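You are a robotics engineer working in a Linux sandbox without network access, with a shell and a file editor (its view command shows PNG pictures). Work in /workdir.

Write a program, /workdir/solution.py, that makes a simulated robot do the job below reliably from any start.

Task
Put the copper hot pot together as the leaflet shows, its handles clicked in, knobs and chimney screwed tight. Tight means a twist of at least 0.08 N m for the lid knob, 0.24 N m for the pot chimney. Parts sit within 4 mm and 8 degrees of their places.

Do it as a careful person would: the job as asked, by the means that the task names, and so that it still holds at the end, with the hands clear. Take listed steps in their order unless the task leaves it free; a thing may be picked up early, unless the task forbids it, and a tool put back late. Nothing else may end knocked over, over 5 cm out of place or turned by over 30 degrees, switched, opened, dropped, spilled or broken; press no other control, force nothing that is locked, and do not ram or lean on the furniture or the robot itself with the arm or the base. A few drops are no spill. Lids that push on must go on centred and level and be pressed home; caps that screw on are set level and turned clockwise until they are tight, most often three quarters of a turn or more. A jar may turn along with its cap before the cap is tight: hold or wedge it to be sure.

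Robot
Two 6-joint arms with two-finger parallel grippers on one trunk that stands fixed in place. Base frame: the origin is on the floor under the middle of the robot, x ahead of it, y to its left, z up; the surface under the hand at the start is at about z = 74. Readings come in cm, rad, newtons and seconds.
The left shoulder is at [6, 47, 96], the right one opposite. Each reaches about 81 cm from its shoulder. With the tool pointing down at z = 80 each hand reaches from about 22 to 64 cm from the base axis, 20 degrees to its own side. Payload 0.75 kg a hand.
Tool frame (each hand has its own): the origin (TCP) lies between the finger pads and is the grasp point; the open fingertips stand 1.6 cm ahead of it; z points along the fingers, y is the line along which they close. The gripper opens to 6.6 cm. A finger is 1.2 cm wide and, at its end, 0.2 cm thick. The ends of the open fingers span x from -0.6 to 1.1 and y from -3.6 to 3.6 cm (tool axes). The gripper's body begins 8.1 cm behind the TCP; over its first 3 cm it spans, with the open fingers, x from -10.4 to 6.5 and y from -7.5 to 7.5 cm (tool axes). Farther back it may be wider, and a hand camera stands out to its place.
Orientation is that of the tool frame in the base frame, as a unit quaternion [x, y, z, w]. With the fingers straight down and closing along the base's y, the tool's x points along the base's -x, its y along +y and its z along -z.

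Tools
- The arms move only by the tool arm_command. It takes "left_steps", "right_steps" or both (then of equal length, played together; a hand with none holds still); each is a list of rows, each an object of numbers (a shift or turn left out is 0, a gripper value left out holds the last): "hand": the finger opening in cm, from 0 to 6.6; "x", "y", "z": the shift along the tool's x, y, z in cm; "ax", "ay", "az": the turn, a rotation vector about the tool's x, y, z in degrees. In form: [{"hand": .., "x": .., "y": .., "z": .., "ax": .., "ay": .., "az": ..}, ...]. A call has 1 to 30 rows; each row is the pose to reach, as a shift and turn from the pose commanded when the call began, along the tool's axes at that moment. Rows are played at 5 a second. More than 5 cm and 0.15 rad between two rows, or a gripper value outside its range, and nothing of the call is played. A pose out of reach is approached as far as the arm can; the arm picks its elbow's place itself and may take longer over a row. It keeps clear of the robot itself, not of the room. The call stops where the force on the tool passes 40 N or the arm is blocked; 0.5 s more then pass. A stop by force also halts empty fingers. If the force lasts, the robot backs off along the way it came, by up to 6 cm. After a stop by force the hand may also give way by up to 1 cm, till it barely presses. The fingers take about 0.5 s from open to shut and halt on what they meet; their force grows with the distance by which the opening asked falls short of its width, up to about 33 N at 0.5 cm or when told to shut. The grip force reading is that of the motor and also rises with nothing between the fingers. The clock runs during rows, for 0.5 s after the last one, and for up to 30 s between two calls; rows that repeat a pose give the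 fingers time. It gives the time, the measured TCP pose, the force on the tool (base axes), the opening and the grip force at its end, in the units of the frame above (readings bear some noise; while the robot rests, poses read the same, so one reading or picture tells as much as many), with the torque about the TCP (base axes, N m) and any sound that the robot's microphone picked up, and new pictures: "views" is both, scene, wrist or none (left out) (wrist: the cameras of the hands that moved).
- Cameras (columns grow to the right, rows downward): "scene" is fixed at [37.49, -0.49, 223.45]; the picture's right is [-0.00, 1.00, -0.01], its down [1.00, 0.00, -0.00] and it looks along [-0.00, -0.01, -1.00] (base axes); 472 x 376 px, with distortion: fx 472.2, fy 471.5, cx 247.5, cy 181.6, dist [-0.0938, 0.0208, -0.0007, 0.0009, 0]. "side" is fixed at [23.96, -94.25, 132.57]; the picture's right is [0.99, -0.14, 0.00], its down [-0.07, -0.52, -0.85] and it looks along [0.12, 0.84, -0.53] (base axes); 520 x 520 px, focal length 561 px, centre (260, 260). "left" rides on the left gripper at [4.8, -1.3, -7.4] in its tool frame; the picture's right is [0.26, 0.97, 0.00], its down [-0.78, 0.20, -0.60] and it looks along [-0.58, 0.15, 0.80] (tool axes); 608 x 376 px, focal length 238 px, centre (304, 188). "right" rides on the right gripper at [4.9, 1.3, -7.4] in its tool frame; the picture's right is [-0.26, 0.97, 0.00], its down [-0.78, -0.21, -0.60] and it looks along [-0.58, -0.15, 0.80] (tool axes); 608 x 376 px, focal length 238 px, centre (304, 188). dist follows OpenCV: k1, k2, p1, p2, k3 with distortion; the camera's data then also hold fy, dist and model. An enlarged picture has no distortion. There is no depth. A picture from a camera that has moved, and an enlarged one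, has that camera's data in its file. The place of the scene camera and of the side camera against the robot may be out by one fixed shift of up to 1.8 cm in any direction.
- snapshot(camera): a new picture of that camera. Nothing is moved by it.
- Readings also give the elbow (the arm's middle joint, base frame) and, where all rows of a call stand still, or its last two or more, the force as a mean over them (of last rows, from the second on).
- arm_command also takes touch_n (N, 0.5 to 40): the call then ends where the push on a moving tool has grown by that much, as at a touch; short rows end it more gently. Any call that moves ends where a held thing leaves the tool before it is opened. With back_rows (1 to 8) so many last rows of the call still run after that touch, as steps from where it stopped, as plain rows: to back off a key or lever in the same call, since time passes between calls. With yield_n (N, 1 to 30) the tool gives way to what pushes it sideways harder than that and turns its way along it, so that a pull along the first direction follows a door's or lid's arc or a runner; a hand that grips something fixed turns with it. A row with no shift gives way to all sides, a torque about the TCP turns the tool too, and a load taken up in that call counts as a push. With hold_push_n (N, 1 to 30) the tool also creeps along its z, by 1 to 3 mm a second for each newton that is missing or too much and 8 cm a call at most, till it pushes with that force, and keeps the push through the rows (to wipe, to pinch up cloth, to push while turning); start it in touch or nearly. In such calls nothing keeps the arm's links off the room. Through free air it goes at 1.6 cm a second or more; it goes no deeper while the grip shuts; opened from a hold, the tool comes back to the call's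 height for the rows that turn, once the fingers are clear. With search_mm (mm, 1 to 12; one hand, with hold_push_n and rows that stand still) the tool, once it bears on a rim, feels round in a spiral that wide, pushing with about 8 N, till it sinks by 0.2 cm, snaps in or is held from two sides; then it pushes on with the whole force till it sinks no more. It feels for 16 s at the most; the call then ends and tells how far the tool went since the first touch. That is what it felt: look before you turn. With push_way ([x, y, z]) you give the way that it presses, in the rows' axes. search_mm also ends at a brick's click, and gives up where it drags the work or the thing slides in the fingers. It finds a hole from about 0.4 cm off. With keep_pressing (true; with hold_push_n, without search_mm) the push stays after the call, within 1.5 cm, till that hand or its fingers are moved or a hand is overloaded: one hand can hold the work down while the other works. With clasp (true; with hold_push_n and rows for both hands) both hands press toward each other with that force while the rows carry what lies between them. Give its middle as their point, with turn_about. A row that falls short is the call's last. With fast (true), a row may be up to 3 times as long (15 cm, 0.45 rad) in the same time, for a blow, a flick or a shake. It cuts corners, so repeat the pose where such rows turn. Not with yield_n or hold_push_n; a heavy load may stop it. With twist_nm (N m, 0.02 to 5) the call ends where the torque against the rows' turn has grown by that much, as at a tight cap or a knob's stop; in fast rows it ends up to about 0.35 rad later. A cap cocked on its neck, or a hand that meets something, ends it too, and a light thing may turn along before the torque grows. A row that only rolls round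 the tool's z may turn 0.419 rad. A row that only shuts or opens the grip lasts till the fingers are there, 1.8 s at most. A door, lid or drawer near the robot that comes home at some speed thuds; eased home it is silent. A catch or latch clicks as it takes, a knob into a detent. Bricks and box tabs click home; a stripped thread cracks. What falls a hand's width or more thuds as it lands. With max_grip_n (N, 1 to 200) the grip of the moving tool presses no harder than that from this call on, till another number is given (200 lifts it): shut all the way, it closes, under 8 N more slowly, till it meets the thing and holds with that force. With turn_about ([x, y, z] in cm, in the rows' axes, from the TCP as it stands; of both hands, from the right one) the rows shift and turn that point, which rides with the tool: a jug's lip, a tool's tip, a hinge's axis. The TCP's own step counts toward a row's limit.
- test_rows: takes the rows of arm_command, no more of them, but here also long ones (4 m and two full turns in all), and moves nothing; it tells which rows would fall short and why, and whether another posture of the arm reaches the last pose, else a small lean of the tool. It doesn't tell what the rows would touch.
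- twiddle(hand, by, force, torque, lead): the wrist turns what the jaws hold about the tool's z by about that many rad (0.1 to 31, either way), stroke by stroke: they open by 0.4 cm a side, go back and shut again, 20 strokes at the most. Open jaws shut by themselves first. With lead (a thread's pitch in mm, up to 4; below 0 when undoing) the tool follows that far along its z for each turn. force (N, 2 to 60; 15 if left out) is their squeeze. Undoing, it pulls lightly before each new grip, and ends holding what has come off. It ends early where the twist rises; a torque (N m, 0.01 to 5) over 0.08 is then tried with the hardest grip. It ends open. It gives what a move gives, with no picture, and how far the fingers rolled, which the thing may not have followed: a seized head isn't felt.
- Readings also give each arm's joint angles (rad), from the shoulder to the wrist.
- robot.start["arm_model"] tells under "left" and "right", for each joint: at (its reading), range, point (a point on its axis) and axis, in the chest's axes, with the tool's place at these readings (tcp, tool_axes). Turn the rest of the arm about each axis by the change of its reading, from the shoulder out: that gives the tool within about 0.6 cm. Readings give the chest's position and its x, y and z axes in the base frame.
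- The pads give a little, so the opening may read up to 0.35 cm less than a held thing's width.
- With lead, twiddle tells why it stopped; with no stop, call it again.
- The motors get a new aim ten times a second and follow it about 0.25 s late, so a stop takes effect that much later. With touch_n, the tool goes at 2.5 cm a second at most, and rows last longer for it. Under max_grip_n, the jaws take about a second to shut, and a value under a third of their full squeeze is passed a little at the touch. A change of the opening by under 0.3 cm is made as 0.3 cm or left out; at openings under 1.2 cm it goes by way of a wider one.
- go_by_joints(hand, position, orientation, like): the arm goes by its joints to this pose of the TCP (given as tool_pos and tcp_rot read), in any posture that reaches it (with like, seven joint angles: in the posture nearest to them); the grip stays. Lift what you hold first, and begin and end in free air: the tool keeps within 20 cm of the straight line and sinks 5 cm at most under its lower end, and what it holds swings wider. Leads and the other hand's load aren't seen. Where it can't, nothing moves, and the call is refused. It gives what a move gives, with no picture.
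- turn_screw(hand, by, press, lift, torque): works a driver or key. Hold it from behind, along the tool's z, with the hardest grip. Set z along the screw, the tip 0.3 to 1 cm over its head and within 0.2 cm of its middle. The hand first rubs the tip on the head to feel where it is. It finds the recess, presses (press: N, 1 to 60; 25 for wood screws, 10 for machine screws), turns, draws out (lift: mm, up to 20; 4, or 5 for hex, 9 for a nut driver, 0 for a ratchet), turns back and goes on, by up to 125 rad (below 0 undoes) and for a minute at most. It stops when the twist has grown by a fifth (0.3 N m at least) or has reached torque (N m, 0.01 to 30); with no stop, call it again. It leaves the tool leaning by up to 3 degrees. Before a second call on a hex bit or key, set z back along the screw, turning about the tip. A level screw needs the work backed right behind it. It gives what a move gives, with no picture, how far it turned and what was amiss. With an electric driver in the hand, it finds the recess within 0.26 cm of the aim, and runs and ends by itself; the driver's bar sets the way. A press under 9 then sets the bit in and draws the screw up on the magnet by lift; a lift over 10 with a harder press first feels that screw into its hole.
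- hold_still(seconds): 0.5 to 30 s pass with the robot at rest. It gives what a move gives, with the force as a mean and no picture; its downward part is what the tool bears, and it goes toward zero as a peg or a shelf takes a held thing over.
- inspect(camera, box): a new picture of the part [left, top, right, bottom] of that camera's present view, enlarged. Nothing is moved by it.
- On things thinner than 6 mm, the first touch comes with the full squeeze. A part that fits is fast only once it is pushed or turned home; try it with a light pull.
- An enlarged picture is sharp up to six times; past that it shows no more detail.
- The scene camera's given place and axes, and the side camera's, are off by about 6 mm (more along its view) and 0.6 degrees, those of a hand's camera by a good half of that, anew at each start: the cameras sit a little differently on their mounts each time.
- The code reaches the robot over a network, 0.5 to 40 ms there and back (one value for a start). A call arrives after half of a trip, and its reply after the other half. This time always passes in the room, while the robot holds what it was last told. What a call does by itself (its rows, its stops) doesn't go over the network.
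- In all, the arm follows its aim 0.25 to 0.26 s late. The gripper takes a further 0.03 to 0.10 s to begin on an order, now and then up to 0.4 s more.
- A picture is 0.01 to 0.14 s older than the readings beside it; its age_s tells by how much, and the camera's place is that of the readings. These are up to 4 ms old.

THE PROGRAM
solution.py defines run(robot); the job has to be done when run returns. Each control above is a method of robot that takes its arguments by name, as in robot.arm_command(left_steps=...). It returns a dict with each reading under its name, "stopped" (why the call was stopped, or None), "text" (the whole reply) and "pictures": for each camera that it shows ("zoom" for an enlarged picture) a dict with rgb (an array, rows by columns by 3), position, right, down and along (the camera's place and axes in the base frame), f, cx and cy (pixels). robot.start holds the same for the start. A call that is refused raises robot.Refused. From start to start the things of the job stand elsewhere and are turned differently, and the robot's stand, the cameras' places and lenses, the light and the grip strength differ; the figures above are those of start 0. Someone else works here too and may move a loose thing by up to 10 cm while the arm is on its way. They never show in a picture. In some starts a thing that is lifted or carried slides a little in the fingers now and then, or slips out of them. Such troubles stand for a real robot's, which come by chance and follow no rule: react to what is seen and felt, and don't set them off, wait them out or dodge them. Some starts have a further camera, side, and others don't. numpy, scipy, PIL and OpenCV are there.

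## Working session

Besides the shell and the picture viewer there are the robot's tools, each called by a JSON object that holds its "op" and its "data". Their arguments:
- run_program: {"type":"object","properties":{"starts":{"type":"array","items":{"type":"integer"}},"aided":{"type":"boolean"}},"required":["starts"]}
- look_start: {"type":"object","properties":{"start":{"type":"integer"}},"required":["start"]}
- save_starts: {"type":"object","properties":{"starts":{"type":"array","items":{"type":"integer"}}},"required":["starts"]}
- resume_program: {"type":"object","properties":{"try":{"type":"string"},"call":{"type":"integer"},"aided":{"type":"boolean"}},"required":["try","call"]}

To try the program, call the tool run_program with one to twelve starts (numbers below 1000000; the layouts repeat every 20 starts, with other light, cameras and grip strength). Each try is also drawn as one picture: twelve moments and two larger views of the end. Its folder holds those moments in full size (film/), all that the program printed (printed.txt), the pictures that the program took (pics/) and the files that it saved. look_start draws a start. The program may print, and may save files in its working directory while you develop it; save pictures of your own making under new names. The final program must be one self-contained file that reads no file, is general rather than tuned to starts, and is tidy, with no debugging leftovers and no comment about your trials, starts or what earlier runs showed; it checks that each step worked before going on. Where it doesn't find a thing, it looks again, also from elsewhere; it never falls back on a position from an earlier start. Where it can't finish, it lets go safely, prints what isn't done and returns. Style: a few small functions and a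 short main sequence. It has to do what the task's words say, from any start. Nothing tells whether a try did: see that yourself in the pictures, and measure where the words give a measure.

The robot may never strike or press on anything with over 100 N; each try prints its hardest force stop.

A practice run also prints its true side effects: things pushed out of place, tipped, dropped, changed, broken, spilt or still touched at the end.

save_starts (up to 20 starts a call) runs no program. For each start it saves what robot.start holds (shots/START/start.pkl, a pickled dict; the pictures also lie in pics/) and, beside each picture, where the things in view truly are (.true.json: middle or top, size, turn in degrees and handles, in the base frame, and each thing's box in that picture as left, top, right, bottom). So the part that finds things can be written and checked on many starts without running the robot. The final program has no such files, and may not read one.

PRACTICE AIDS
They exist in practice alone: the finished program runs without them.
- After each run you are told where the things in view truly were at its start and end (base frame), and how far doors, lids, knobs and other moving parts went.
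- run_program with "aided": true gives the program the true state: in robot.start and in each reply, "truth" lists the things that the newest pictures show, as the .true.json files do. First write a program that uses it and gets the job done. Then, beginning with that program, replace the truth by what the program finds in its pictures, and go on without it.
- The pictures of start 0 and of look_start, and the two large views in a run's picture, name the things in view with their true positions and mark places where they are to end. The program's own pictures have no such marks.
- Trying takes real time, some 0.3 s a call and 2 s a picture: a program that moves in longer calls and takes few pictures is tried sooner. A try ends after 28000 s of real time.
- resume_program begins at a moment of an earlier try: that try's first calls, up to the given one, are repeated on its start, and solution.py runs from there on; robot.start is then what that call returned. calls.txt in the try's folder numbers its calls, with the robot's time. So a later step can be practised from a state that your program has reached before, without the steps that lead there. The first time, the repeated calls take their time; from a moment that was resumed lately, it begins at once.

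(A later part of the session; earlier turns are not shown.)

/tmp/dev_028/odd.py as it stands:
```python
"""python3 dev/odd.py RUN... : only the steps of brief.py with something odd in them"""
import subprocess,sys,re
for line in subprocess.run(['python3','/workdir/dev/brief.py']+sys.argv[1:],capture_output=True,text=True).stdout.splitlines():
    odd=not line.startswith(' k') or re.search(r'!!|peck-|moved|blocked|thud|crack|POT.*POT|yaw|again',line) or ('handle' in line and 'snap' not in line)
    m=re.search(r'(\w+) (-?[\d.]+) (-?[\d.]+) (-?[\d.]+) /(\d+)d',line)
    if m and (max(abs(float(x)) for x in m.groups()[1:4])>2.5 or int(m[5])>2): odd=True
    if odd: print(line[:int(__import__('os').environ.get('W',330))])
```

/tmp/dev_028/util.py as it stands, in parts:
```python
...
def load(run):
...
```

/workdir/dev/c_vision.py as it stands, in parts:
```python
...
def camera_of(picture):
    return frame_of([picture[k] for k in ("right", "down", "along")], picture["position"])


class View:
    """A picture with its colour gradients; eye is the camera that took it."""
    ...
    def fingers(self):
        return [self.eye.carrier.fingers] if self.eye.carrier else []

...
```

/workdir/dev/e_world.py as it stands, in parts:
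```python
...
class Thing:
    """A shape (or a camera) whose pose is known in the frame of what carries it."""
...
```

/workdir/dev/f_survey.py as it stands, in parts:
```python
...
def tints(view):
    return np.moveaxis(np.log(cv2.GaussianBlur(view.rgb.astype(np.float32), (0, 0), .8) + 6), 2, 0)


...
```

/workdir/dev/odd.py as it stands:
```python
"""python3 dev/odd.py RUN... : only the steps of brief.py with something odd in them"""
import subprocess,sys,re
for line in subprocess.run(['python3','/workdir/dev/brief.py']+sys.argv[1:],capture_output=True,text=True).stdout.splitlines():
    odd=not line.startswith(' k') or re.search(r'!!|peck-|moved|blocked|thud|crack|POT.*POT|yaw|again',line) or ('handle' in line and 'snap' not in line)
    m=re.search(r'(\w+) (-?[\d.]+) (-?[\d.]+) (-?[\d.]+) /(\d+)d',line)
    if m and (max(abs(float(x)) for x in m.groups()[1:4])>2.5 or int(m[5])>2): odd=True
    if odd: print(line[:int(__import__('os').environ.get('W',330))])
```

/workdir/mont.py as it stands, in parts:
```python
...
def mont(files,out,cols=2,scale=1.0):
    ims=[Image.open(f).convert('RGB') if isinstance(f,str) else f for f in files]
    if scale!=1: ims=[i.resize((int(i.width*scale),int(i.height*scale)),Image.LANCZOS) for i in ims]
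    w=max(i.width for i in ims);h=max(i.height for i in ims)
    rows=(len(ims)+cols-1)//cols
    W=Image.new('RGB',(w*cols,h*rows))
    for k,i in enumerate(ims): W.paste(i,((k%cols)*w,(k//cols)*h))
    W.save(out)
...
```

{"op": "run_program", "data": {"starts": [112,113,114,115,116,117,118,119,122,123,130,131], "aided": true}}

```text
start 112: the program ran to its end; ended at 1370 s after 1094 calls; force stops 0; side effects: none; picture: runs/032_start112/film.png
truly, at the start (base frame, cm): copper hot pot middle [44.5, -3.0, 81.2], turned -90.0 degrees; ash pan middle [27.5, 21.5, 76.0], turned -180.0 degrees; fire grate middle [33.8, -23.0, 78.5], turned -102.0 degrees; charcoal stick middle [32.0, -31.8, 78.1], turned -102.0 degrees; broth divider middle [27.5, -43.3, 76.9], turned -102.0 degrees; broth divider middle [31.5, -44.1, 76.9], turned -102.0 degrees; broth divider middle [35.4, -44.9, 76.9], turned -102.0 degrees; broth divider middle [39.3, -45.7, 76.9], turned -102.0 degrees; half lid middle [37.4, 22.5, 75.9], turned -90.0 degrees; half lid middle [50.2, 22.5, 75.9], turned -90.0 degrees; draught pipe middle [54.6, -28.3, 76.9], turned -102.0 degrees; damper cap middle [49.7, -37.5, 76.1], turned -102.0 degrees; loop handle middle [42.0, 39.5, 77.3], turned -90.0 degrees; loop handle middle [51.0, 39.5, 77.3], turned -90.0 degrees; lid knob middle [27.0, 39.5, 75.7], turned -90.0 degrees; lid knob middle [33.0, 39.5, 75.7], turned -90.0 degrees
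truly, at the end (base frame, cm): copper hot pot middle [31.1, -2.9, 81.2], turned 25.0 degrees; ash pan middle [33.0, -6.9, 76.2], turned 25.0 degrees; fire grate middle [31.2, -2.9, 86.6], turned 103.0 degrees; charcoal stick middle [31.3, -2.9, 86.7], turned 100.0 degrees; broth divider middle [33.2, 3.1, 82.5], turned 70.0 degrees; broth divider middle [25.2, -0.8, 82.5], turned 160.0 degrees; broth divider middle [37.1, -5.0, 82.5], turned -20.0 degrees; broth divider middle [29.0, -9.0, 82.5], turned -110.0 degrees; half lid middle [33.5, -7.4, 87.0], turned 26.0 degrees; half lid middle [28.8, 1.7, 87.0], turned -153.0 degrees; draught pipe middle [31.1, -2.9, 96.3], turned -107.0 degrees; damper cap middle [31.2, -2.9, 99.8], turned -106.0 degrees; loop handle middle [41.5, 2.0, 86.5], turned -155.0 degrees; loop handle middle [20.8, -7.7, 86.5], turned 25.0 degrees; lid knob middle [34.1, -8.6, 88.5], turned 91.0 degrees; lid knob middle [28.2, 2.9, 88.5], turned -88.0 degrees
trouble: the lid is not where it should be
the hot pot is put together

start 113: the program ran to its end; ended at 1494 s after 1200 calls; force stops 0; side effects: none; picture: runs/032_start113/film.png
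truly, at the start (base frame, cm): copper hot pot middle [47.6, 2.1, 81.2], turned 3.0 degrees; ash pan middle [28.3, 26.7, 76.0], turned 179.0 degrees; fire grate middle [29.9, -19.4, 78.5], turned -90.0 degrees; charcoal stick middle [29.9, -28.4, 78.1], turned -90.0 degrees; broth divider middle [28.0, -40.5, 76.9], turned -90.0 degrees; broth divider middle [32.0, -40.5, 76.9], turned -90.0 degrees; broth divider middle [36.0, -40.5, 76.9], turned -90.0 degrees; broth divider middle [40.0, -40.5, 76.9], turned -90.0 degrees; half lid middle [38.3, 27.5, 75.9], turned -91.0 degrees; half lid middle [51.1, 27.3, 75.9], turned -91.0 degrees; draught pipe middle [51.4, -20.3, 76.9], turned -90.0 degrees; damper cap middle [48.4, -30.3, 76.1], turned -90.0 degrees; loop handle middle [43.2, 44.5, 77.3], turned -91.0 degrees; loop handle middle [52.2, 44.3, 77.3], turned -91.0 degrees; lid knob middle [28.1, 44.7, 75.7], turned -91.0 degrees; lid knob middle [34.1, 44.6, 75.7], turned -91.0 degrees
truly, at the end (base frame, cm): copper hot pot middle [31.6, 0.4, 81.2], turned -155.0 degrees; ash pan middle [29.7, 4.4, 76.2], turned -155.0 degrees; fire grate middle [31.5, 0.4, 86.6], turned -65.0 degrees; charcoal stick middle [31.5, 0.4, 86.7], turned -96.0 degrees; broth divider middle [29.4, -5.6, 82.5], turned -110.0 degrees; broth divider middle [37.5, -1.8, 82.5], turned -20.0 degrees; broth divider middle [25.6, 2.6, 82.5], turned 160.0 degrees; broth divider middle [33.7, 6.3, 82.5], turned 70.0 degrees; half lid middle [29.6, 5.0, 87.0], turned -155.0 degrees; half lid middle [33.6, -4.2, 87.0], turned 24.0 degrees; draught pipe middle [31.6, 0.4, 96.3], turned -96.0 degrees; damper cap middle [31.6, 0.5, 99.8], turned -95.0 degrees; loop handle middle [21.2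, -4.4, 86.5], turned 25.0 degrees; loop handle middle [41.9, 5.1, 86.5], turned -155.0 degrees; lid knob middle [34.1, -5.5, 88.5], turned 88.0 degrees; lid knob middle [29.0, 6.2, 88.5], turned -88.0 degrees
trouble: the grate is not where it should be
the hot pot is put together

start 114: the program ran to its end; ended at 627 s after 442 calls; force stops 0; side effects: hotpot handle0 on the floor; picture: runs/032_start114/film.png
truly, at the start (base frame, cm): copper hot pot middle [46.2, 2.0, 81.2], turned -174.0 degrees; ash pan middle [32.5, 26.5, 76.0], turned -180.0 degrees; fire grate middle [38.5, -19.2, 78.5], turned -85.0 degrees; charcoal stick middle [39.3, -28.2, 78.1], turned -85.0 degrees; broth divider middle [38.3, -40.5, 76.9], turned -85.0 degrees; broth divider middle [42.3, -40.1, 76.9], turned -85.0 degrees; broth divider middle [46.3, -39.8, 76.9], turned -85.0 degrees; broth divider middle [50.3, -39.5, 76.9], turned -85.0 degrees; half lid middle [42.4, 27.5, 75.9], turned -90.0 degrees; half lid middle [55.2, 27.5, 75.9], turned -90.0 degrees; draught pipe middle [60.1, -18.4, 76.9], turned -85.0 degrees; damper cap middle [57.9, -28.7, 76.1], turned -85.0 degrees; loop handle middle [47.0, 44.5, 77.3], turned -90.0 degrees; loop handle middle [56.0, 44.5, 77.3], turned -90.0 degrees; lid knob middle [32.0, 44.5, 75.7], turned -90.0 degrees; lid knob middle [38.0, 44.5, 75.7], turned -90.0 degrees
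truly, at the end (base frame, cm): copper hot pot middle [34.7, -0.4, 81.2], turned -34.0 degrees; ash pan middle [32.3, -4.1, 76.2], turned -34.0 degrees; fire grate middle [34.6, -0.3, 86.6], turned 54.0 degrees; charcoal stick middle [34.6, -0.4, 86.7], turned 24.0 degrees; broth divider middle [41.0, 0.8, 82.5], turned 11.0 degrees; broth divider middle [33.5, 5.9, 82.5], turned 101.0 degrees; broth divider middle [36.0, -7.0, 82.5], turned -79.0 degrees; broth divider middle [28.3, -1.6, 82.5], turned -169.0 degrees; half lid middle [42.4, 27.5, 75.9], turned -90.0 degrees; half lid middle [55.2, 27.5, 75.9], turned -90.0 degrees; draught pipe middle [60.1, -18.4, 76.9], turned -85.0 degrees; damper cap middle [57.9, -28.7, 76.1], turned -85.0 degrees; loop handle middle [49.3, 7.3, 0.4], turned -79.0 degrees; loop handle middle [56.0, 44.5, 77.3], turned -90.0 degrees; lid knob middle [32.0, 44.5, 75.7], turned -90.0 degrees; lid knob middle [38.0, 44.5, 75.7], turned -90.0 degrees
trouble: the handle does not click in
trouble: the left arm stopped: stopped in row 7 (left hand): the held thing left the tool; the commanded pose is now the measured one
trouble: the handle does not click in
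trouble: the fingers closed to 0.00 cm on the handle
trouble: the fingers closed to 1.25 cm on the handle
given up: it was tried several times
not done: handle, handle, lid, lid, knob, knob, chimney, pipe, cap

start 115: the program ran to its end; ended at 1508 s after 1192 calls; force stops 0; side effects: none; picture: runs/032_start115/film.png
truly, at the start (base frame, cm): copper hot pot middle [49.5, 2.0, 81.2], turned -90.0 degrees; ash pan middle [32.5, 26.5, 76.0], turned 180.0 degrees; fire grate middle [39.0, -20.0, 78.5], turned -88.0 degrees; charcoal stick middle [39.3, -29.0, 78.1], turned -88.0 degrees; broth divider middle [37.7, -41.2, 76.9], turned -88.0 degrees; broth divider middle [41.7, -41.1, 76.9], turned -88.0 degrees; broth divider middle [45.7, -41.0, 76.9], turned -88.0 degrees; broth divider middle [49.7, -40.9, 76.9], turned -88.0 degrees; half lid middle [42.5, 27.5, 75.9], turned -90.0 degrees; half lid middle [55.3, 27.5, 75.9], turned -90.0 degrees; draught pipe middle [60.6, -20.4, 76.9], turned -88.0 degrees; damper cap middle [57.9, -30.5, 76.1], turned -88.0 degrees; loop handle middle [47.0, 44.5, 77.3], turned -90.0 degrees; loop handle middle [56.0, 44.5, 77.3], turned -90.0 degrees; lid knob middle [32.0, 44.5, 75.7], turned -90.0 degrees; lid knob middle [38.0, 44.5, 75.7], turned -90.0 degrees
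truly, at the end (base frame, cm): copper hot pot middle [34.8, 0.0, 81.2], turned -148.0 degrees; ash pan middle [32.5, 3.7, 76.2], turned -148.0 degrees; fire grate middle [34.9, -0.1, 86.6], turned -55.0 degrees; charcoal stick middle [34.9, -0.2, 86.7], turned -42.0 degrees; broth divider middle [33.3, -6.2, 82.5], turned -103.0 degrees; broth divider middle [41.0, -1.5, 82.5], turned -13.0 degrees; broth divider middle [28.7, 1.4, 82.5], turned 167.0 degrees; broth divider middle [36.3, 6.1, 82.5], turned 77.0 degrees; half lid middle [37.5, -4.3, 87.0], turned 32.0 degrees; half lid middle [32.3, 4.3, 87.0], turned -149.0 degrees; draught pipe middle [34.9, 0.0, 96.3], turned -84.0 degrees; damper cap middle [34.9, 0.0, 99.8], turned -87.0 degrees; loop handle middle [44.5, 5.9, 86.5], turned -148.0 degrees; loop handle middle [25.1, -6.0, 86.5], turned 32.0 degrees; lid knob middle [38.2, -5.5, 88.5], turned 105.0 degrees; lid knob middle [31.6, 5.5, 88.5], turned -84.0 degrees
trouble: the left arm stopped: stopped in row 4 (left hand): the held thing left the tool; the commanded pose is now the measured one
trouble: the fingers closed to 1.28 cm on the lid
the hot pot is put together

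start 116: the program ran to its end; ended at 1422 s after 1135 calls; force stops 0; side effects: none; picture: runs/032_start116/film.png
truly, at the start (base frame, cm): copper hot pot middle [54.5, -3.0, 81.2], turned -90.0 degrees; ash pan middle [36.5, 20.4, 76.0], turned 5.0 degrees; fire grate middle [38.6, -23.2, 78.5], turned -87.0 degrees; charcoal stick middle [39.0, -32.2, 78.1], turned -87.0 degrees; broth divider middle [37.6, -44.4, 76.9], turned -87.0 degrees; broth divider middle [41.6, -44.2, 76.9], turned -87.0 degrees; broth divider middle [45.6, -44.0, 76.9], turned -87.0 degrees; broth divider middle [49.6, -43.8, 76.9], turned -87.0 degrees; half lid middle [45.8, 23.4, 75.9], turned -89.0 degrees; half lid middle [58.6, 23.5, 75.9], turned -89.0 degrees; draught pipe middle [60.1, -23.2, 76.9], turned -87.0 degrees; damper cap middle [57.6, -33.3, 76.1], turned -87.0 degrees; loop handle middle [50.2, 40.4, 77.3], turned -89.0 degrees; loop handle middle [59.2, 40.5, 77.3], turned -89.0 degrees; lid knob middle [35.1, 40.2, 75.7], turned -89.0 degrees; lid knob middle [41.1, 40.3, 75.7], turned -89.0 degrees
truly, at the end (base frame, cm): copper hot pot middle [39.6, -2.8, 81.2], turned 29.0 degrees; ash pan middle [41.7, -6.7, 76.2], turned 29.0 degrees; fire grate middle [39.6, -2.9, 86.6], turned 105.0 degrees; charcoal stick middle [39.5, -2.9, 86.7], turned 75.0 degrees; broth divider middle [41.3, 3.3, 82.5], turned 74.0 degrees; broth divider middle [33.3, -1.1, 82.5], turned 164.0 degrees; broth divider middle [45.7, -4.5, 82.5], turned -16.0 degrees; broth divider middle [37.8, -8.9, 82.5], turned -106.0 degrees; half lid middle [37.0, 1.7, 87.0], turned -150.0 degrees; half lid middle [42.1, -7.2, 87.0], turned 29.0 degrees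; draught pipe middle [39.6, -2.8, 96.3], turned -85.0 degrees; damper cap middle [39.7, -2.8, 99.8], turned -82.0 degrees; loop handle middle [29.6, -8.3, 86.5], turned 29.0 degrees; loop handle middle [49.5, 2.7, 86.5], turned -151.0 degrees; lid knob middle [42.7, -8.4, 88.5], turned 97.0 degrees; lid knob middle [36.3, 2.9, 88.5], turned -87.0 degrees
the hot pot is put together

start 117: the program ran to its end; ended at 416 s after 319 calls; force stops 0; side effects: hotpot grate is still touched; picture: runs/032_start117/film.png
truly, at the start (base frame, cm): copper hot pot middle [49.5, -3.0, 81.2], turned -90.0 degrees; ash pan middle [32.0, 22.7, 76.0], turned 179.0 degrees; fire grate middle [35.5, -25.6, 78.5], turned -92.0 degrees; charcoal stick middle [35.3, -34.6, 78.1], turned -92.0 degrees; broth divider middle [32.9, -46.6, 76.9], turned -92.0 degrees; broth divider middle [36.9, -46.7, 76.9], turned -92.0 degrees; broth divider middle [40.9, -46.9, 76.9], turned -92.0 degrees; broth divider middle [44.9, -47.0, 76.9], turned -92.0 degrees; half lid middle [42.0, 23.6, 75.9], turned -91.0 degrees; half lid middle [54.8, 23.3, 75.9], turned -91.0 degrees; draught pipe middle [57.0, -27.2, 76.9], turned -92.0 degrees; damper cap middle [53.7, -37.1, 76.1], turned -92.0 degrees; loop handle middle [46.9, 40.5, 77.3], turned -91.0 degrees; loop handle middle [55.9, 40.3, 77.3], turned -91.0 degrees; lid knob middle [31.8, 40.8, 75.7], turned -91.0 degrees; lid knob middle [37.8, 40.6, 75.7], turned -91.0 degrees
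truly, at the end (base frame, cm): copper hot pot middle [34.9, -4.9, 81.2], turned -173.0 degrees; ash pan middle [34.4, -0.5, 76.2], turned -174.0 degrees; fire grate middle [35.6, -26.0, 82.2], turned -96.0 degrees; charcoal stick middle [35.3, -34.6, 78.1], turned -92.0 degrees; broth divider middle [32.9, -46.6, 76.9], turned -92.0 degrees; broth divider middle [36.9, -46.7, 76.9], turned -92.0 degrees; broth divider middle [40.9, -46.9, 76.9], turned -92.0 degrees; broth divider middle [44.9, -47.0, 76.9], turned -92.0 degrees; half lid middle [42.0, 23.6, 75.9], turned -91.0 degrees; half lid middle [54.8, 23.3, 75.9], turned -91.0 degrees; draught pipe middle [57.0, -27.2, 76.9], turned -92.0 degrees; damper cap middle [53.7, -37.1, 76.1], turned -92.0 degrees; loop handle middle [46.9, 40.5, 77.3], turned -91.0 degrees; loop handle middle [55.9, 40.3, 77.3], turned -91.0 degrees; lid knob middle [31.8, 40.8, 75.7], turned -91.0 degrees; lid knob middle [37.8, 40.6, 75.7], turned -91.0 degrees
trouble: the left arm stopped: stopped in row 6 (left hand): the held thing left the tool; the commanded pose is now the measured one
trouble: the grate is not where it should be
trouble: the grate is not where it should be
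trouble: the grate is not where it should be
trouble: the grate is not where it should be
trouble: the grate is not where it should be
given up: it was tried several times
trouble: the grate is not where it should be
trouble: the grate is not where it should be
trouble: the grate is not where it should be
not done: grate, charcoal, divider, divider, divider, divider, handle, handle, lid, lid, knob, knob, chimney, pipe, cap

start 118: the program ran to its end; ended at 1378 s after 1092 calls; force stops 0; side effects: none; picture: runs/032_start118/film.png
truly, at the start (base frame, cm): copper hot pot middle [49.5, 2.0, 81.2], turned -90.0 degrees; ash pan middle [31.4, 27.1, 76.0], turned -179.0 degrees; fire grate middle [40.2, -18.4, 78.5], turned -106.0 degrees; charcoal stick middle [37.6, -27.0, 78.1], turned -106.0 degrees; broth divider middle [32.3, -38.1, 76.9], turned -106.0 degrees; broth divider middle [36.2, -39.2, 76.9], turned -106.0 degrees; broth divider middle [40.0, -40.3, 76.9], turned -106.0 degrees; broth divider middle [43.9, -41.4, 76.9], turned -106.0 degrees; half lid middle [41.4, 28.3, 75.9], turned -89.0 degrees; half lid middle [54.2, 28.4, 75.9], turned -89.0 degrees; draught pipe middle [60.5, -25.3, 76.9], turned -106.0 degrees; damper cap middle [54.8, -34.1, 76.1], turned -106.0 degrees; loop handle middle [45.8, 45.3, 77.3], turned -89.0 degrees; loop handle middle [54.8, 45.4, 77.3], turned -89.0 degrees; lid knob middle [30.7, 45.1, 75.7], turned -89.0 degrees; lid knob middle [36.7, 45.2, 75.7], turned -89.0 degrees
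truly, at the end (base frame, cm): copper hot pot middle [35.9, 2.3, 81.2], turned 124.0 degrees; ash pan middle [39.6, 4.9, 76.2], turned 124.0 degrees; fire grate middle [36.0, 2.4, 86.6], turned 169.0 degrees; charcoal stick middle [36.0, 2.4, 86.7], turned 155.0 degrees; broth divider middle [29.7, 3.5, 82.5], turned 169.0 degrees; broth divider middle [34.7, -3.8, 82.5], turned -101.0 degrees; broth divider middle [37.1, 8.5, 82.5], turned 79.0 degrees; broth divider middle [42.1, 1.2, 82.5], turned -11.0 degrees; half lid middle [31.7, -0.4, 87.0], turned -56.0 degrees; half lid middle [40.0, 5.4, 87.0], turned 125.0 degrees; draught pipe middle [36.0, 2.3, 96.3], turned -100.0 degrees; damper cap middle [36.0, 2.4, 99.8], turned -116.0 degrees; loop handle middle [42.3, -7.1, 86.5], turned 125.0 degrees; loop handle middle [29.5, 11.8, 86.5], turned -56.0 degrees; lid knob middle [30.5, -1.1, 88.5], turned -84.0 degrees; lid knob middle [41.1, 6.1, 88.5], turned -76.0 degrees
trouble: the knob is not where it should be
the hot pot is put together

start 119: the program ran to its end; ended at 5 s after 6 calls; force stops 0; side effects: none; picture: runs/032_start119/film.png
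truly, at the start (base frame, cm): copper hot pot middle [44.4, 1.4, 81.2], turned -3.0 degrees; ash pan middle [31.5, 26.0, 76.0], turned -178.0 degrees; fire grate middle [33.5, -20.1, 78.5], turned -91.0 degrees; charcoal stick middle [33.4, -29.1, 78.1], turned -91.0 degrees; broth divider middle [31.2, -41.2, 76.9], turned -91.0 degrees; broth divider middle [35.2, -41.2, 76.9], turned -91.0 degrees; broth divider middle [39.2, -41.3, 76.9], turned -91.0 degrees; broth divider middle [43.2, -41.4, 76.9], turned -91.0 degrees; half lid middle [41.4, 27.3, 75.9], turned -88.0 degrees; half lid middle [54.2, 27.7, 75.9], turned -88.0 degrees; draught pipe middle [55.0, -21.4, 76.9], turned -91.0 degrees; damper cap middle [51.9, -31.4, 76.1], turned -91.0 degrees; loop handle middle [45.4, 44.4, 77.3], turned -88.0 degrees; loop handle middle [54.4, 44.8, 77.3], turned -88.0 degrees; lid knob middle [30.4, 43.9, 75.7], turned -88.0 degrees; lid knob middle [36.4, 44.1, 75.7], turned -88.0 degrees
truly, at the end (base frame, cm): copper hot pot middle [44.4, 1.4, 81.2], turned -3.0 degrees; ash pan middle [31.5, 26.0, 76.0], turned -178.0 degrees; fire grate middle [33.5, -20.1, 78.5], turned -91.0 degrees; charcoal stick middle [33.4, -29.1, 78.1], turned -91.0 degrees; broth divider middle [31.2, -41.2, 76.9], turned -91.0 degrees; broth divider middle [35.2, -41.2, 76.9], turned -91.0 degrees; broth divider middle [39.2, -41.3, 76.9], turned -91.0 degrees; broth divider middle [43.2, -41.4, 76.9], turned -91.0 degrees; half lid middle [41.4, 27.3, 75.9], turned -88.0 degrees; half lid middle [54.2, 27.7, 75.9], turned -88.0 degrees; draught pipe middle [55.0, -21.4, 76.9], turned -91.0 degrees; damper cap middle [51.9, -31.4, 76.1], turned -91.0 degrees; loop handle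 middle [45.4, 44.4, 77.3], turned -88.0 degrees; loop handle middle [54.4, 44.8, 77.3], turned -88.0 degrees; lid knob middle [30.4, 43.9, 75.7], turned -88.0 degrees; lid knob middle [36.4, 44.1, 75.7], turned -88.0 degrees
given up: the trays are not to be found
Traceback (most recent call last):
  File "solution.py", line 1753, in run
    _run(Spy(robot))
    ~~~~^^^^^^^^^^^^
  File "solution.py", line 1664, in run
    withdraw(world, arm)
    ~~~~~~~~^^^^^^^^^^^^
  File "solution.py", line 1622, in withdraw
    back_off(world, arm)
    ~~~~~~~~^^^^^^^^^^^^
  File "solution.py", line 1579, in back_off
    if thing is world.pot:
                ^^^^^^^^^
AttributeError: 'World' object has no attribute 'pot'. Did you mean: 'spot'?

start 122: the program ran to its end; ended at 1590 s after 1286 calls; force stops 0; side effects: none; picture: runs/032_start122/film.png
truly, at the start (base frame, cm): copper hot pot middle [44.5, -13.0, 81.2], turned -90.0 degrees; ash pan middle [27.5, 11.5, 76.0], turned 180.0 degrees; fire grate middle [33.7, -33.1, 78.5], turned -87.0 degrees; charcoal stick middle [34.1, -42.1, 78.1], turned -87.0 degrees; broth divider middle [32.7, -54.3, 76.9], turned -87.0 degrees; broth divider middle [36.7, -54.1, 76.9], turned -87.0 degrees; broth divider middle [40.7, -54.0, 76.9], turned -87.0 degrees; broth divider middle [44.7, -53.8, 76.9], turned -87.0 degrees; half lid middle [37.5, 12.5, 75.9], turned -90.0 degrees; half lid middle [50.3, 12.5, 75.9], turned -90.0 degrees; draught pipe middle [55.3, -33.2, 76.9], turned -87.0 degrees; damper cap middle [52.7, -43.3, 76.1], turned -87.0 degrees; loop handle middle [42.0, 29.5, 77.3], turned -90.0 degrees; loop handle middle [51.0, 29.5, 77.3], turned -90.0 degrees; lid knob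 middle [27.0, 29.5, 75.7], turned -90.0 degrees; lid knob middle [33.0, 29.5, 75.7], turned -90.0 degrees
truly, at the end (base frame, cm): copper hot pot middle [31.5, -14.1, 81.2], turned -155.0 degrees; ash pan middle [29.6, -10.0, 76.2], turned -155.0 degrees; fire grate middle [31.4, -14.1, 86.6], turned -66.0 degrees; charcoal stick middle [31.4, -14.2, 86.7], turned -66.0 degrees; broth divider middle [29.2, -20.0, 82.5], turned -111.0 degrees; broth divider middle [37.4, -16.3, 82.5], turned -20.0 degrees; broth divider middle [25.5, -11.9, 82.5], turned 160.0 degrees; broth divider middle [33.7, -8.2, 82.5], turned 70.0 degrees; half lid middle [29.3, -9.6, 87.0], turned -155.0 degrees; half lid middle [33.6, -18.6, 87.0], turned 24.0 degrees; draught pipe middle [31.4, -14.1, 96.3], turned -90.0 degrees; damper cap middle [31.3, -14.1, 99.8], turned -92.0 degrees; loop handle middle [21.1, -18.8, 86.5], turned 25.0 degrees; loop handle middle [41.9, -9.4, 86.5], turned -156.0 degrees; lid knob middle [34.1, -19.8, 88.5], turned 172.0 degrees; lid knob middle [28.7, -8.3, 88.5], turned -64.0 degrees
trouble: the fingers do not get round the pipe
trouble: the fingers do not get round the cap
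trouble: the fingers do not get round the cap
the hot pot is put together

start 123: the program ran to its end; ended at 5 s after 6 calls; force stops 0; side effects: none; picture: runs/032_start123/film.png
truly, at the start (base frame, cm): copper hot pot middle [49.5, -3.0, 81.2], turned -90.0 degrees; ash pan middle [32.5, 21.5, 76.0], turned 180.0 degrees; fire grate middle [37.7, -25.1, 78.5], turned -100.0 degrees; charcoal stick middle [36.2, -34.0, 78.1], turned -100.0 degrees; broth divider middle [32.2, -45.6, 76.9], turned -100.0 degrees; broth divider middle [36.2, -46.2, 76.9], turned -100.0 degrees; broth divider middle [40.1, -46.9, 76.9], turned -100.0 degrees; broth divider middle [44.1, -47.6, 76.9], turned -100.0 degrees; half lid middle [42.5, 22.5, 75.9], turned -90.0 degrees; half lid middle [55.3, 22.5, 75.9], turned -90.0 degrees; draught pipe middle [58.8, -29.6, 76.9], turned -100.0 degrees; damper cap middle [54.1, -39.0, 76.1], turned -100.0 degrees; loop handle middle [47.0, 39.5, 77.3], turned -90.0 degrees; loop handle middle [56.0, 39.5, 77.3], turned -90.0 degrees; lid knob middle [32.0, 39.5, 75.7], turned -90.0 degrees; lid knob middle [38.0, 39.5, 75.7], turned -90.0 degrees
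truly, at the end (base frame, cm): copper hot pot middle [49.5, -3.0, 81.2], turned -90.0 degrees; ash pan middle [32.5, 21.5, 76.0], turned 180.0 degrees; fire grate middle [37.7, -25.1, 78.5], turned -100.0 degrees; charcoal stick middle [36.2, -34.0, 78.1], turned -100.0 degrees; broth divider middle [32.2, -45.6, 76.9], turned -100.0 degrees; broth divider middle [36.2, -46.2, 76.9], turned -100.0 degrees; broth divider middle [40.1, -46.9, 76.9], turned -100.0 degrees; broth divider middle [44.1, -47.6, 76.9], turned -100.0 degrees; half lid middle [42.5, 22.5, 75.9], turned -90.0 degrees; half lid middle [55.3, 22.5, 75.9], turned -90.0 degrees; draught pipe middle [58.8, -29.6, 76.9], turned -100.0 degrees; damper cap middle [54.1, -39.0, 76.1], turned -100.0 degrees; loop handle middle [47.0, 39.5, 77.3], turned -90.0 degrees; loop handle middle [56.0, 39.5, 77.3], turned -90.0 degrees; lid knob middle [32.0, 39.5, 75.7], turned -90.0 degrees; lid knob middle [38.0, 39.5, 75.7], turned -90.0 degrees
given up: the trays are not to be found
Traceback (most recent call last):
  File "solution.py", line 1753, in run
    _run(Spy(robot))
    ~~~~^^^^^^^^^^^^
  File "solution.py", line 1664, in run
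    withdraw(world, arm)
    ~~~~~~~~^^^^^^^^^^^^
  File "solution.py", line 1622, in withdraw
    back_off(world, arm)
    ~~~~~~~~^^^^^^^^^^^^
  File "solution.py", line 1579, in back_off
    if thing is world.pot:
                ^^^^^^^^^
AttributeError: 'World' object has no attribute 'pot'. Did you mean: 'spot'?

start 130: the program ran to its end; ended at 690 s after 486 calls; force stops 0; side effects: none; picture: runs/032_start130/film.png
truly, at the start (base frame, cm): copper hot pot middle [52.7, 2.3, 81.2], turned -172.0 degrees; ash pan middle [32.5, 26.5, 76.0], turned 180.0 degrees; fire grate middle [37.6, -21.8, 78.5], turned -90.0 degrees; charcoal stick middle [37.7, -30.8, 78.1], turned -90.0 degrees; broth divider middle [35.8, -43.0, 76.9], turned -90.0 degrees; broth divider middle [39.8, -42.9, 76.9], turned -90.0 degrees; broth divider middle [43.8, -42.9, 76.9], turned -90.0 degrees; broth divider middle [47.8, -42.9, 76.9], turned -90.0 degrees; half lid middle [42.5, 27.5, 75.9], turned -90.0 degrees; half lid middle [55.3, 27.5, 75.9], turned -90.0 degrees; draught pipe middle [59.1, -22.7, 76.9], turned -90.0 degrees; damper cap middle [56.2, -32.7, 76.1], turned -90.0 degrees; loop handle middle [47.0, 44.5, 77.3], turned -90.0 degrees; loop handle middle [56.0, 44.5, 77.3], turned -90.0 degrees; lid knob middle [32.0, 44.5, 75.7], turned -90.0 degrees; lid knob middle [38.0, 44.5, 75.7], turned -90.0 degrees
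truly, at the end (base frame, cm): copper hot pot middle [34.1, -2.5, 81.2], turned -61.0 degrees; ash pan middle [30.2, -4.6, 76.2], turned -61.0 degrees; fire grate middle [34.1, -2.6, 86.6], turned 14.0 degrees; charcoal stick middle [34.1, -2.6, 86.7], turned -4.0 degrees; broth divider middle [40.1, -4.2, 82.5], turned -16.0 degrees; broth divider middle [35.8, 3.6, 82.5], turned 74.0 degrees; broth divider middle [32.3, -8.6, 82.5], turned -106.0 degrees; broth divider middle [27.8, -0.7, 82.5], turned 164.0 degrees; half lid middle [42.5, 27.5, 75.9], turned -90.0 degrees; half lid middle [55.3, 27.5, 75.9], turned -90.0 degrees; draught pipe middle [59.1, -22.7, 76.9], turned -90.0 degrees; damper cap middle [56.2, -32.7, 76.1], turned -90.0 degrees; loop handle middle [39.6, -12.5, 86.5], turned 119.0 degrees; loop handle middle [56.0, 44.5, 77.3], turned -90.0 degrees; lid knob middle [32.0, 44.5, 75.7], turned -90.0 degrees; lid knob middle [38.0, 44.5, 75.7], turned -90.0 degrees
trouble: the left arm stopped: stopped in row 6 (left hand): the held thing left the tool; the commanded pose is now the measured one
trouble: the handle does not stand
trouble: the handle does not stand
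trouble: the fingers closed to 6.55 cm on the pot
trouble: the right arm stopped: stopped in row 5 (right hand): the held thing left the tool; the commanded pose is now the measured one
trouble: the handle is not where it should be
trouble: the handle is not where it should be
trouble: the handle is not where it should be
given up: it was tried several times
not done: handle, lid, lid, knob, knob, chimney, pipe, cap

start 131: the program ran to its end; ended at 1301 s after 1050 calls; force stops 0; side effects: none; picture: runs/032_start131/film.png
truly, at the start (base frame, cm): copper hot pot middle [49.5, -8.0, 81.2], turned -90.0 degrees; ash pan middle [32.3, 16.8, 76.0], turned -177.0 degrees; fire grate middle [39.9, -28.0, 78.5], turned -100.0 degrees; charcoal stick middle [38.4, -36.9, 78.1], turned -100.0 degrees; broth divider middle [34.4, -48.5, 76.9], turned -100.0 degrees; broth divider middle [38.4, -49.2, 76.9], turned -100.0 degrees; broth divider middle [42.3, -49.8, 76.9], turned -100.0 degrees; broth divider middle [46.3, -50.5, 76.9], turned -100.0 degrees; half lid middle [42.2, 18.3, 75.9], turned -87.0 degrees; half lid middle [54.9, 19.0, 75.9], turned -87.0 degrees; draught pipe middle [61.0, -32.6, 76.9], turned -100.0 degrees; damper cap middle [56.3, -42.0, 76.1], turned -100.0 degrees; loop handle middle [45.8, 35.5, 77.3], turned -87.0 degrees; loop handle middle [54.8, 36.0, 77.3], turned -87.0 degrees; lid knob middle [30.8, 34.7, 75.7], turned -87.0 degrees; lid knob middle [36.8, 35.0, 75.7], turned -87.0 degrees
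truly, at the end (base frame, cm): copper hot pot middle [32.7, -7.5, 81.2], turned -150.0 degrees; ash pan middle [30.5, -3.7, 76.2], turned -150.0 degrees; fire grate middle [32.7, -7.4, 86.6], turned -75.0 degrees; charcoal stick middle [32.7, -7.3, 86.7], turned -77.0 degrees; broth divider middle [31.0, -13.6, 82.5], turned -105.0 degrees; broth divider middle [38.8, -9.2, 82.5], turned -15.0 degrees; broth divider middle [26.6, -5.8, 82.5], turned 165.0 degrees; broth divider middle [34.4, -1.4, 82.5], turned 75.0 degrees; half lid middle [30.2, -3.0, 87.0], turned -151.0 degrees; half lid middle [35.2, -11.8, 87.0], turned 30.0 degrees; draught pipe middle [32.7, -7.4, 96.3], turned -101.0 degrees; damper cap middle [32.8, -7.4, 99.8], turned -99.0 degrees; loop handle middle [22.8, -13.1, 86.5], turned 30.0 degrees; loop handle middle [42.7, -1.9, 86.5], turned -150.0 degrees; lid knob middle [35.9, -13.0, 88.5], turned 97.0 degrees; lid knob middle [29.5, -1.8, 88.5], turned -84.0 degrees
the hot pot is put together
```

```bash
cd /workdir
W=900 python3 dev/odd.py 032_start{112,113,114,115,116,117,118,122,130,131}
```

```text
032_start112 
 k1@85 t140 peck-(5.15) moved@121 grate -0.2 -0.7 0.5 -4.2 1.1 1.8 peck+(-0.06) grate -0.2 -0.6 0.2 /0d 
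 k5@250 t342 moved@257 divider 0.4 0.5 -0.0 0.1 -0.1 0.9 peck+(-0.02) divider -0.5 -0.2 0.0 /0d 
 k9@479 t650 !!482 the lid is not where it should be!! again pot 0.43 by 0.1 -0.3 again lid 0.83 by -2.1 -8.2 peck+(0.10) lid 0.0 1.0 0.2 /0d 
032_start113 
 k0@18 t54 POT POT blocked pan 0.3 0.0 -0.2 /0d 
 k1@125 t196 !!130 the grate is not where it should be!! again pot 0.57 by 0.0 0.1 again grate 0.45 by 3.0 -0.2 peck+(0.00) grate 0.8 0.1 0.4 /0d 
 k6@306 t442 POT peck-(3.25) peck-(3.81) peck-(3.72) peck-(3.10) moved@422 divider 0.1 -0.3 0.3 -2.0 -0.6 -2.1 peck-(3.71) peck-(3.90) peck-(3.73) peck+(0.04) divider -0.6 0.0 -0.2 /0d 
032_start114 
 k2@107 t165 moved@123 charcoal -0.1 0.3 -0.4 2.4 0.7 -0.1 peck+(0.07) charcoal -0.3 0.6 0.8 /0d 
 k7@324 t450 peck-(1.66) peck-(1.46) peck+(0.07) thud@370 moved@377 handle 0.1 -0.5 -2.9 22.7 1.3 9.3 !!385 the handle does not click in!! again pot 0.46 by -0.0 0.1 !!397 the left arm stopped: stopped in row 7 (left hand): the held thing lef!! again pot 0.44 by -0.1 0.3 moved@405 handle 1.0 -0.1 -1.5 2.0 13.3 -4.8 !!413 the handle does not click in!! again pot 0.49 by -0.0 0.1 !!423 the fingers closed to 0.00 cm on the handle!! again pot 0.47 by -0.0 0.1 !!437 the fingers closed to 1.25 cm on the handle!!
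032_start115 
 k1@89 t142 peck-(5.56) moved@123 grate -0.4 -1.4 0.3 -11.0 3.6 0.4 peck+(0.01) grate 0.9 -1.0 0.6 /0d 
 k4@219 t303 peck-(3.39) peck+(0.05) divider 0.2 0.5 -0.0 /0d 
 k9@515 t704 moved@529 lid 0.1 -0.1 0.0 4.9 2.3 -1.5 peck-(1.33) moved@539 lid -0.2 0.2 0.0 4.2 3.1 -0.2 !!544 the left arm stopped: stopped in row 4 (left hand): the held thing lef!! again pot 0.51 by -0.3 0.4 moved@555 lid 0.3 0.4 -0.1 2.8 -4.8 6.2 !!560 the fingers closed to 1.28 cm on the lid!! again pot 0.47 by -0.3 0.4 peck+(-0.06) lid -0.3 0.5 0.3 /0d 
032_start116 
 k0@18 t50 POT POT blocked pan 0.0 -0.8 -0.1 /0d 
032_start117 
 k0@19 t51 POT !!58 the left arm stopped: stopped in row 6 (left hand): the held thing lef!! again pot 0.59 by -0.1 0.1 again pan 0.81 by -0.1 -4.4 stance 0.80 0.70 z0.0 t0 pan 0.2 -0.7 -0.1 /0d 
 k1@112 t182 peck-(5.49) moved@149 grate -0.2 -0.7 0.5 -5.1 1.3 0.6 peck-(5.61) moved@165 grate -0.3 -0.7 0.4 -5.4 2.5 -0.9 peck-(5.28) moved@181 grate -0.2 -0.4 0.8 -0.8 0.3 0.6 peck-(5.34) moved@197 grate -0.2 -0.4 0.7 -1.1 0.5 0.0 peck-(5.70) peck-(5.02) peck-(5.09) !!245 the grate is not where it should be!! again pot 0.57 by -0.2 0.1 peck-(4.83) !!270 the grate is not where it should be!! again pot 0.57 by -0.2 0.1 peck-(4.68) !!294 the grate is not where it should be!! again pot 0.58 by -0.1 0.1 !!302 the grate is not where it should be!! again pot 0.54 by 0.0 0.2 !!311 the grate is not where it should be!!
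032_start118 
 k0@18 t49 POT POT pan -0.1 -0.7 -0.1 /0d 
 k8@475 t656 POT moved@525 handle -0.2 -0.1 -0.3 -0.6 1.4 -0.3 peck+(0.11) snap@549 10.0N0.3 handle -0.3 -0.3 0.0 /0d 
 k11@614 t840 peck+(0.05) S0.08 S0.05 !!698 the knob is not where it should be!! again pot 0.50 by 0.2 -0.1 S0.07 T(-0.05 0.06 0.13 0.24) knob -0.4 0.6 -0.9 /0d 
 k14@1027 t1294 moved@1043 pipe -0.0 -0.2 -0.4 -2.8 0.8 0.3 peck+(0.03) pipe 0.1 -0.0 0.4 /0d 
032_start122 
 k5@221 t317 peck-(3.36) peck-(3.98) peck-(3.91) peck-(3.93) peck+(0.04) divider 0.0 -0.5 -0.2 /0d 
 k10@621 t822 POT moved@678 lid 0.3 0.2 -0.2 0.6 0.5 2.5 peck+(0.03) lid 0.3 0.5 0.7 /0d 
 k14@1158 t1423 !!1170 the fingers do not get round the pipe!! again pot 0.54 by -0.0 -0.1 again pipe 0.86 by 0.0 -0.1 peck+(-0.03) pipe -0.1 0.2 -0.7 /1d 
 k15@1213 t1492 !!1225 the fingers do not get round the cap!! again pot 0.53 by 0.1 0.0 again cap 0.84 by 0.0 0.1 !!1241 the fingers do not get round the cap!! again pot 0.54 by 0.1 -0.2 again cap 0.83 by 0.0 0.1 peck+(-0.02) cap -0.2 0.1 -0.1 /0d
032_start130 
 k7@340 t464 !!351 the left arm stopped: stopped in row 6 (left hand): the held thing lef!! again pot 0.48 by -0.2 -0.1 again handle 0.64 by -1.7 -1.4 stance 0.27 0.23 z-0.0 t0 !!362 the handle does not stand!! again pot 0.48 by 0.0 0.0 again handle 0.74 by 0.0 -0.0 stance 0.26 0.19 z0.0 t0 !!369 the handle does not stand!! again pot 0.46 by 0.1 -0.1 again handle 0.40 by -0.7 2.1 stance 0.68 0.64 z-0.0 t0 peck+(0.07) snap@411 10.0N0.0 handle 0.0 0.2 0.1 /0d 
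 k8@415 t580 POT !!428 the fingers closed to 6.55 cm on the pot!! !!429 the right arm stopped: stopped in row 5 (right hand): the held thing l!! again pot 0.45 by -0.1 -0.3 again handle 0.74 by -2.1 -1.3 POT !!472 the handle is not where it should be!! again pot 0.47 by 0.2 -0.1 again handle 0.71 by 0.6 -0.1 !!479 the handle is not where it should be!! again pot 0.47 by -0.0 0.0 again handle 0.73 by -0.5 0.1 !!484 the handle is not where it should be!!
032_start131 
```

```bash
cd /workdir && cat > /tmp/tr.py <<'E'
import sys
sys.path.insert(0,'/workdir/dev')
from util import *
ims=[]
for run in ('032_start119','032_start123'):
    L=load(run); l=[l for l in L if l['name']=='snapshot'][0]; p=l['reply']['pictures']['scene']; view=View(p,Thing('camera',camera_of(p)))
    red, green, blue = tints(view)
    green = np.minimum(green - red, 1.5 * (green - blue) + .15)
    mask = cv2.morphologyEx((green > .55 * np.percentile(green, 96)).astype(np.uint8), cv2.MORPH_OPEN, np.ones((2, 2)))
    mask = cv2.morphologyEx(mask, cv2.MORPH_CLOSE, np.ones((5, 5)))
    ims+=[Image.fromarray(view.rgb),Image.fromarray(np.dstack([mask*255]*3))]
mont(ims,'/workdir/pics/m.png',2,1)
E
python3 /tmp/tr.py
```

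```text
(no output)
```

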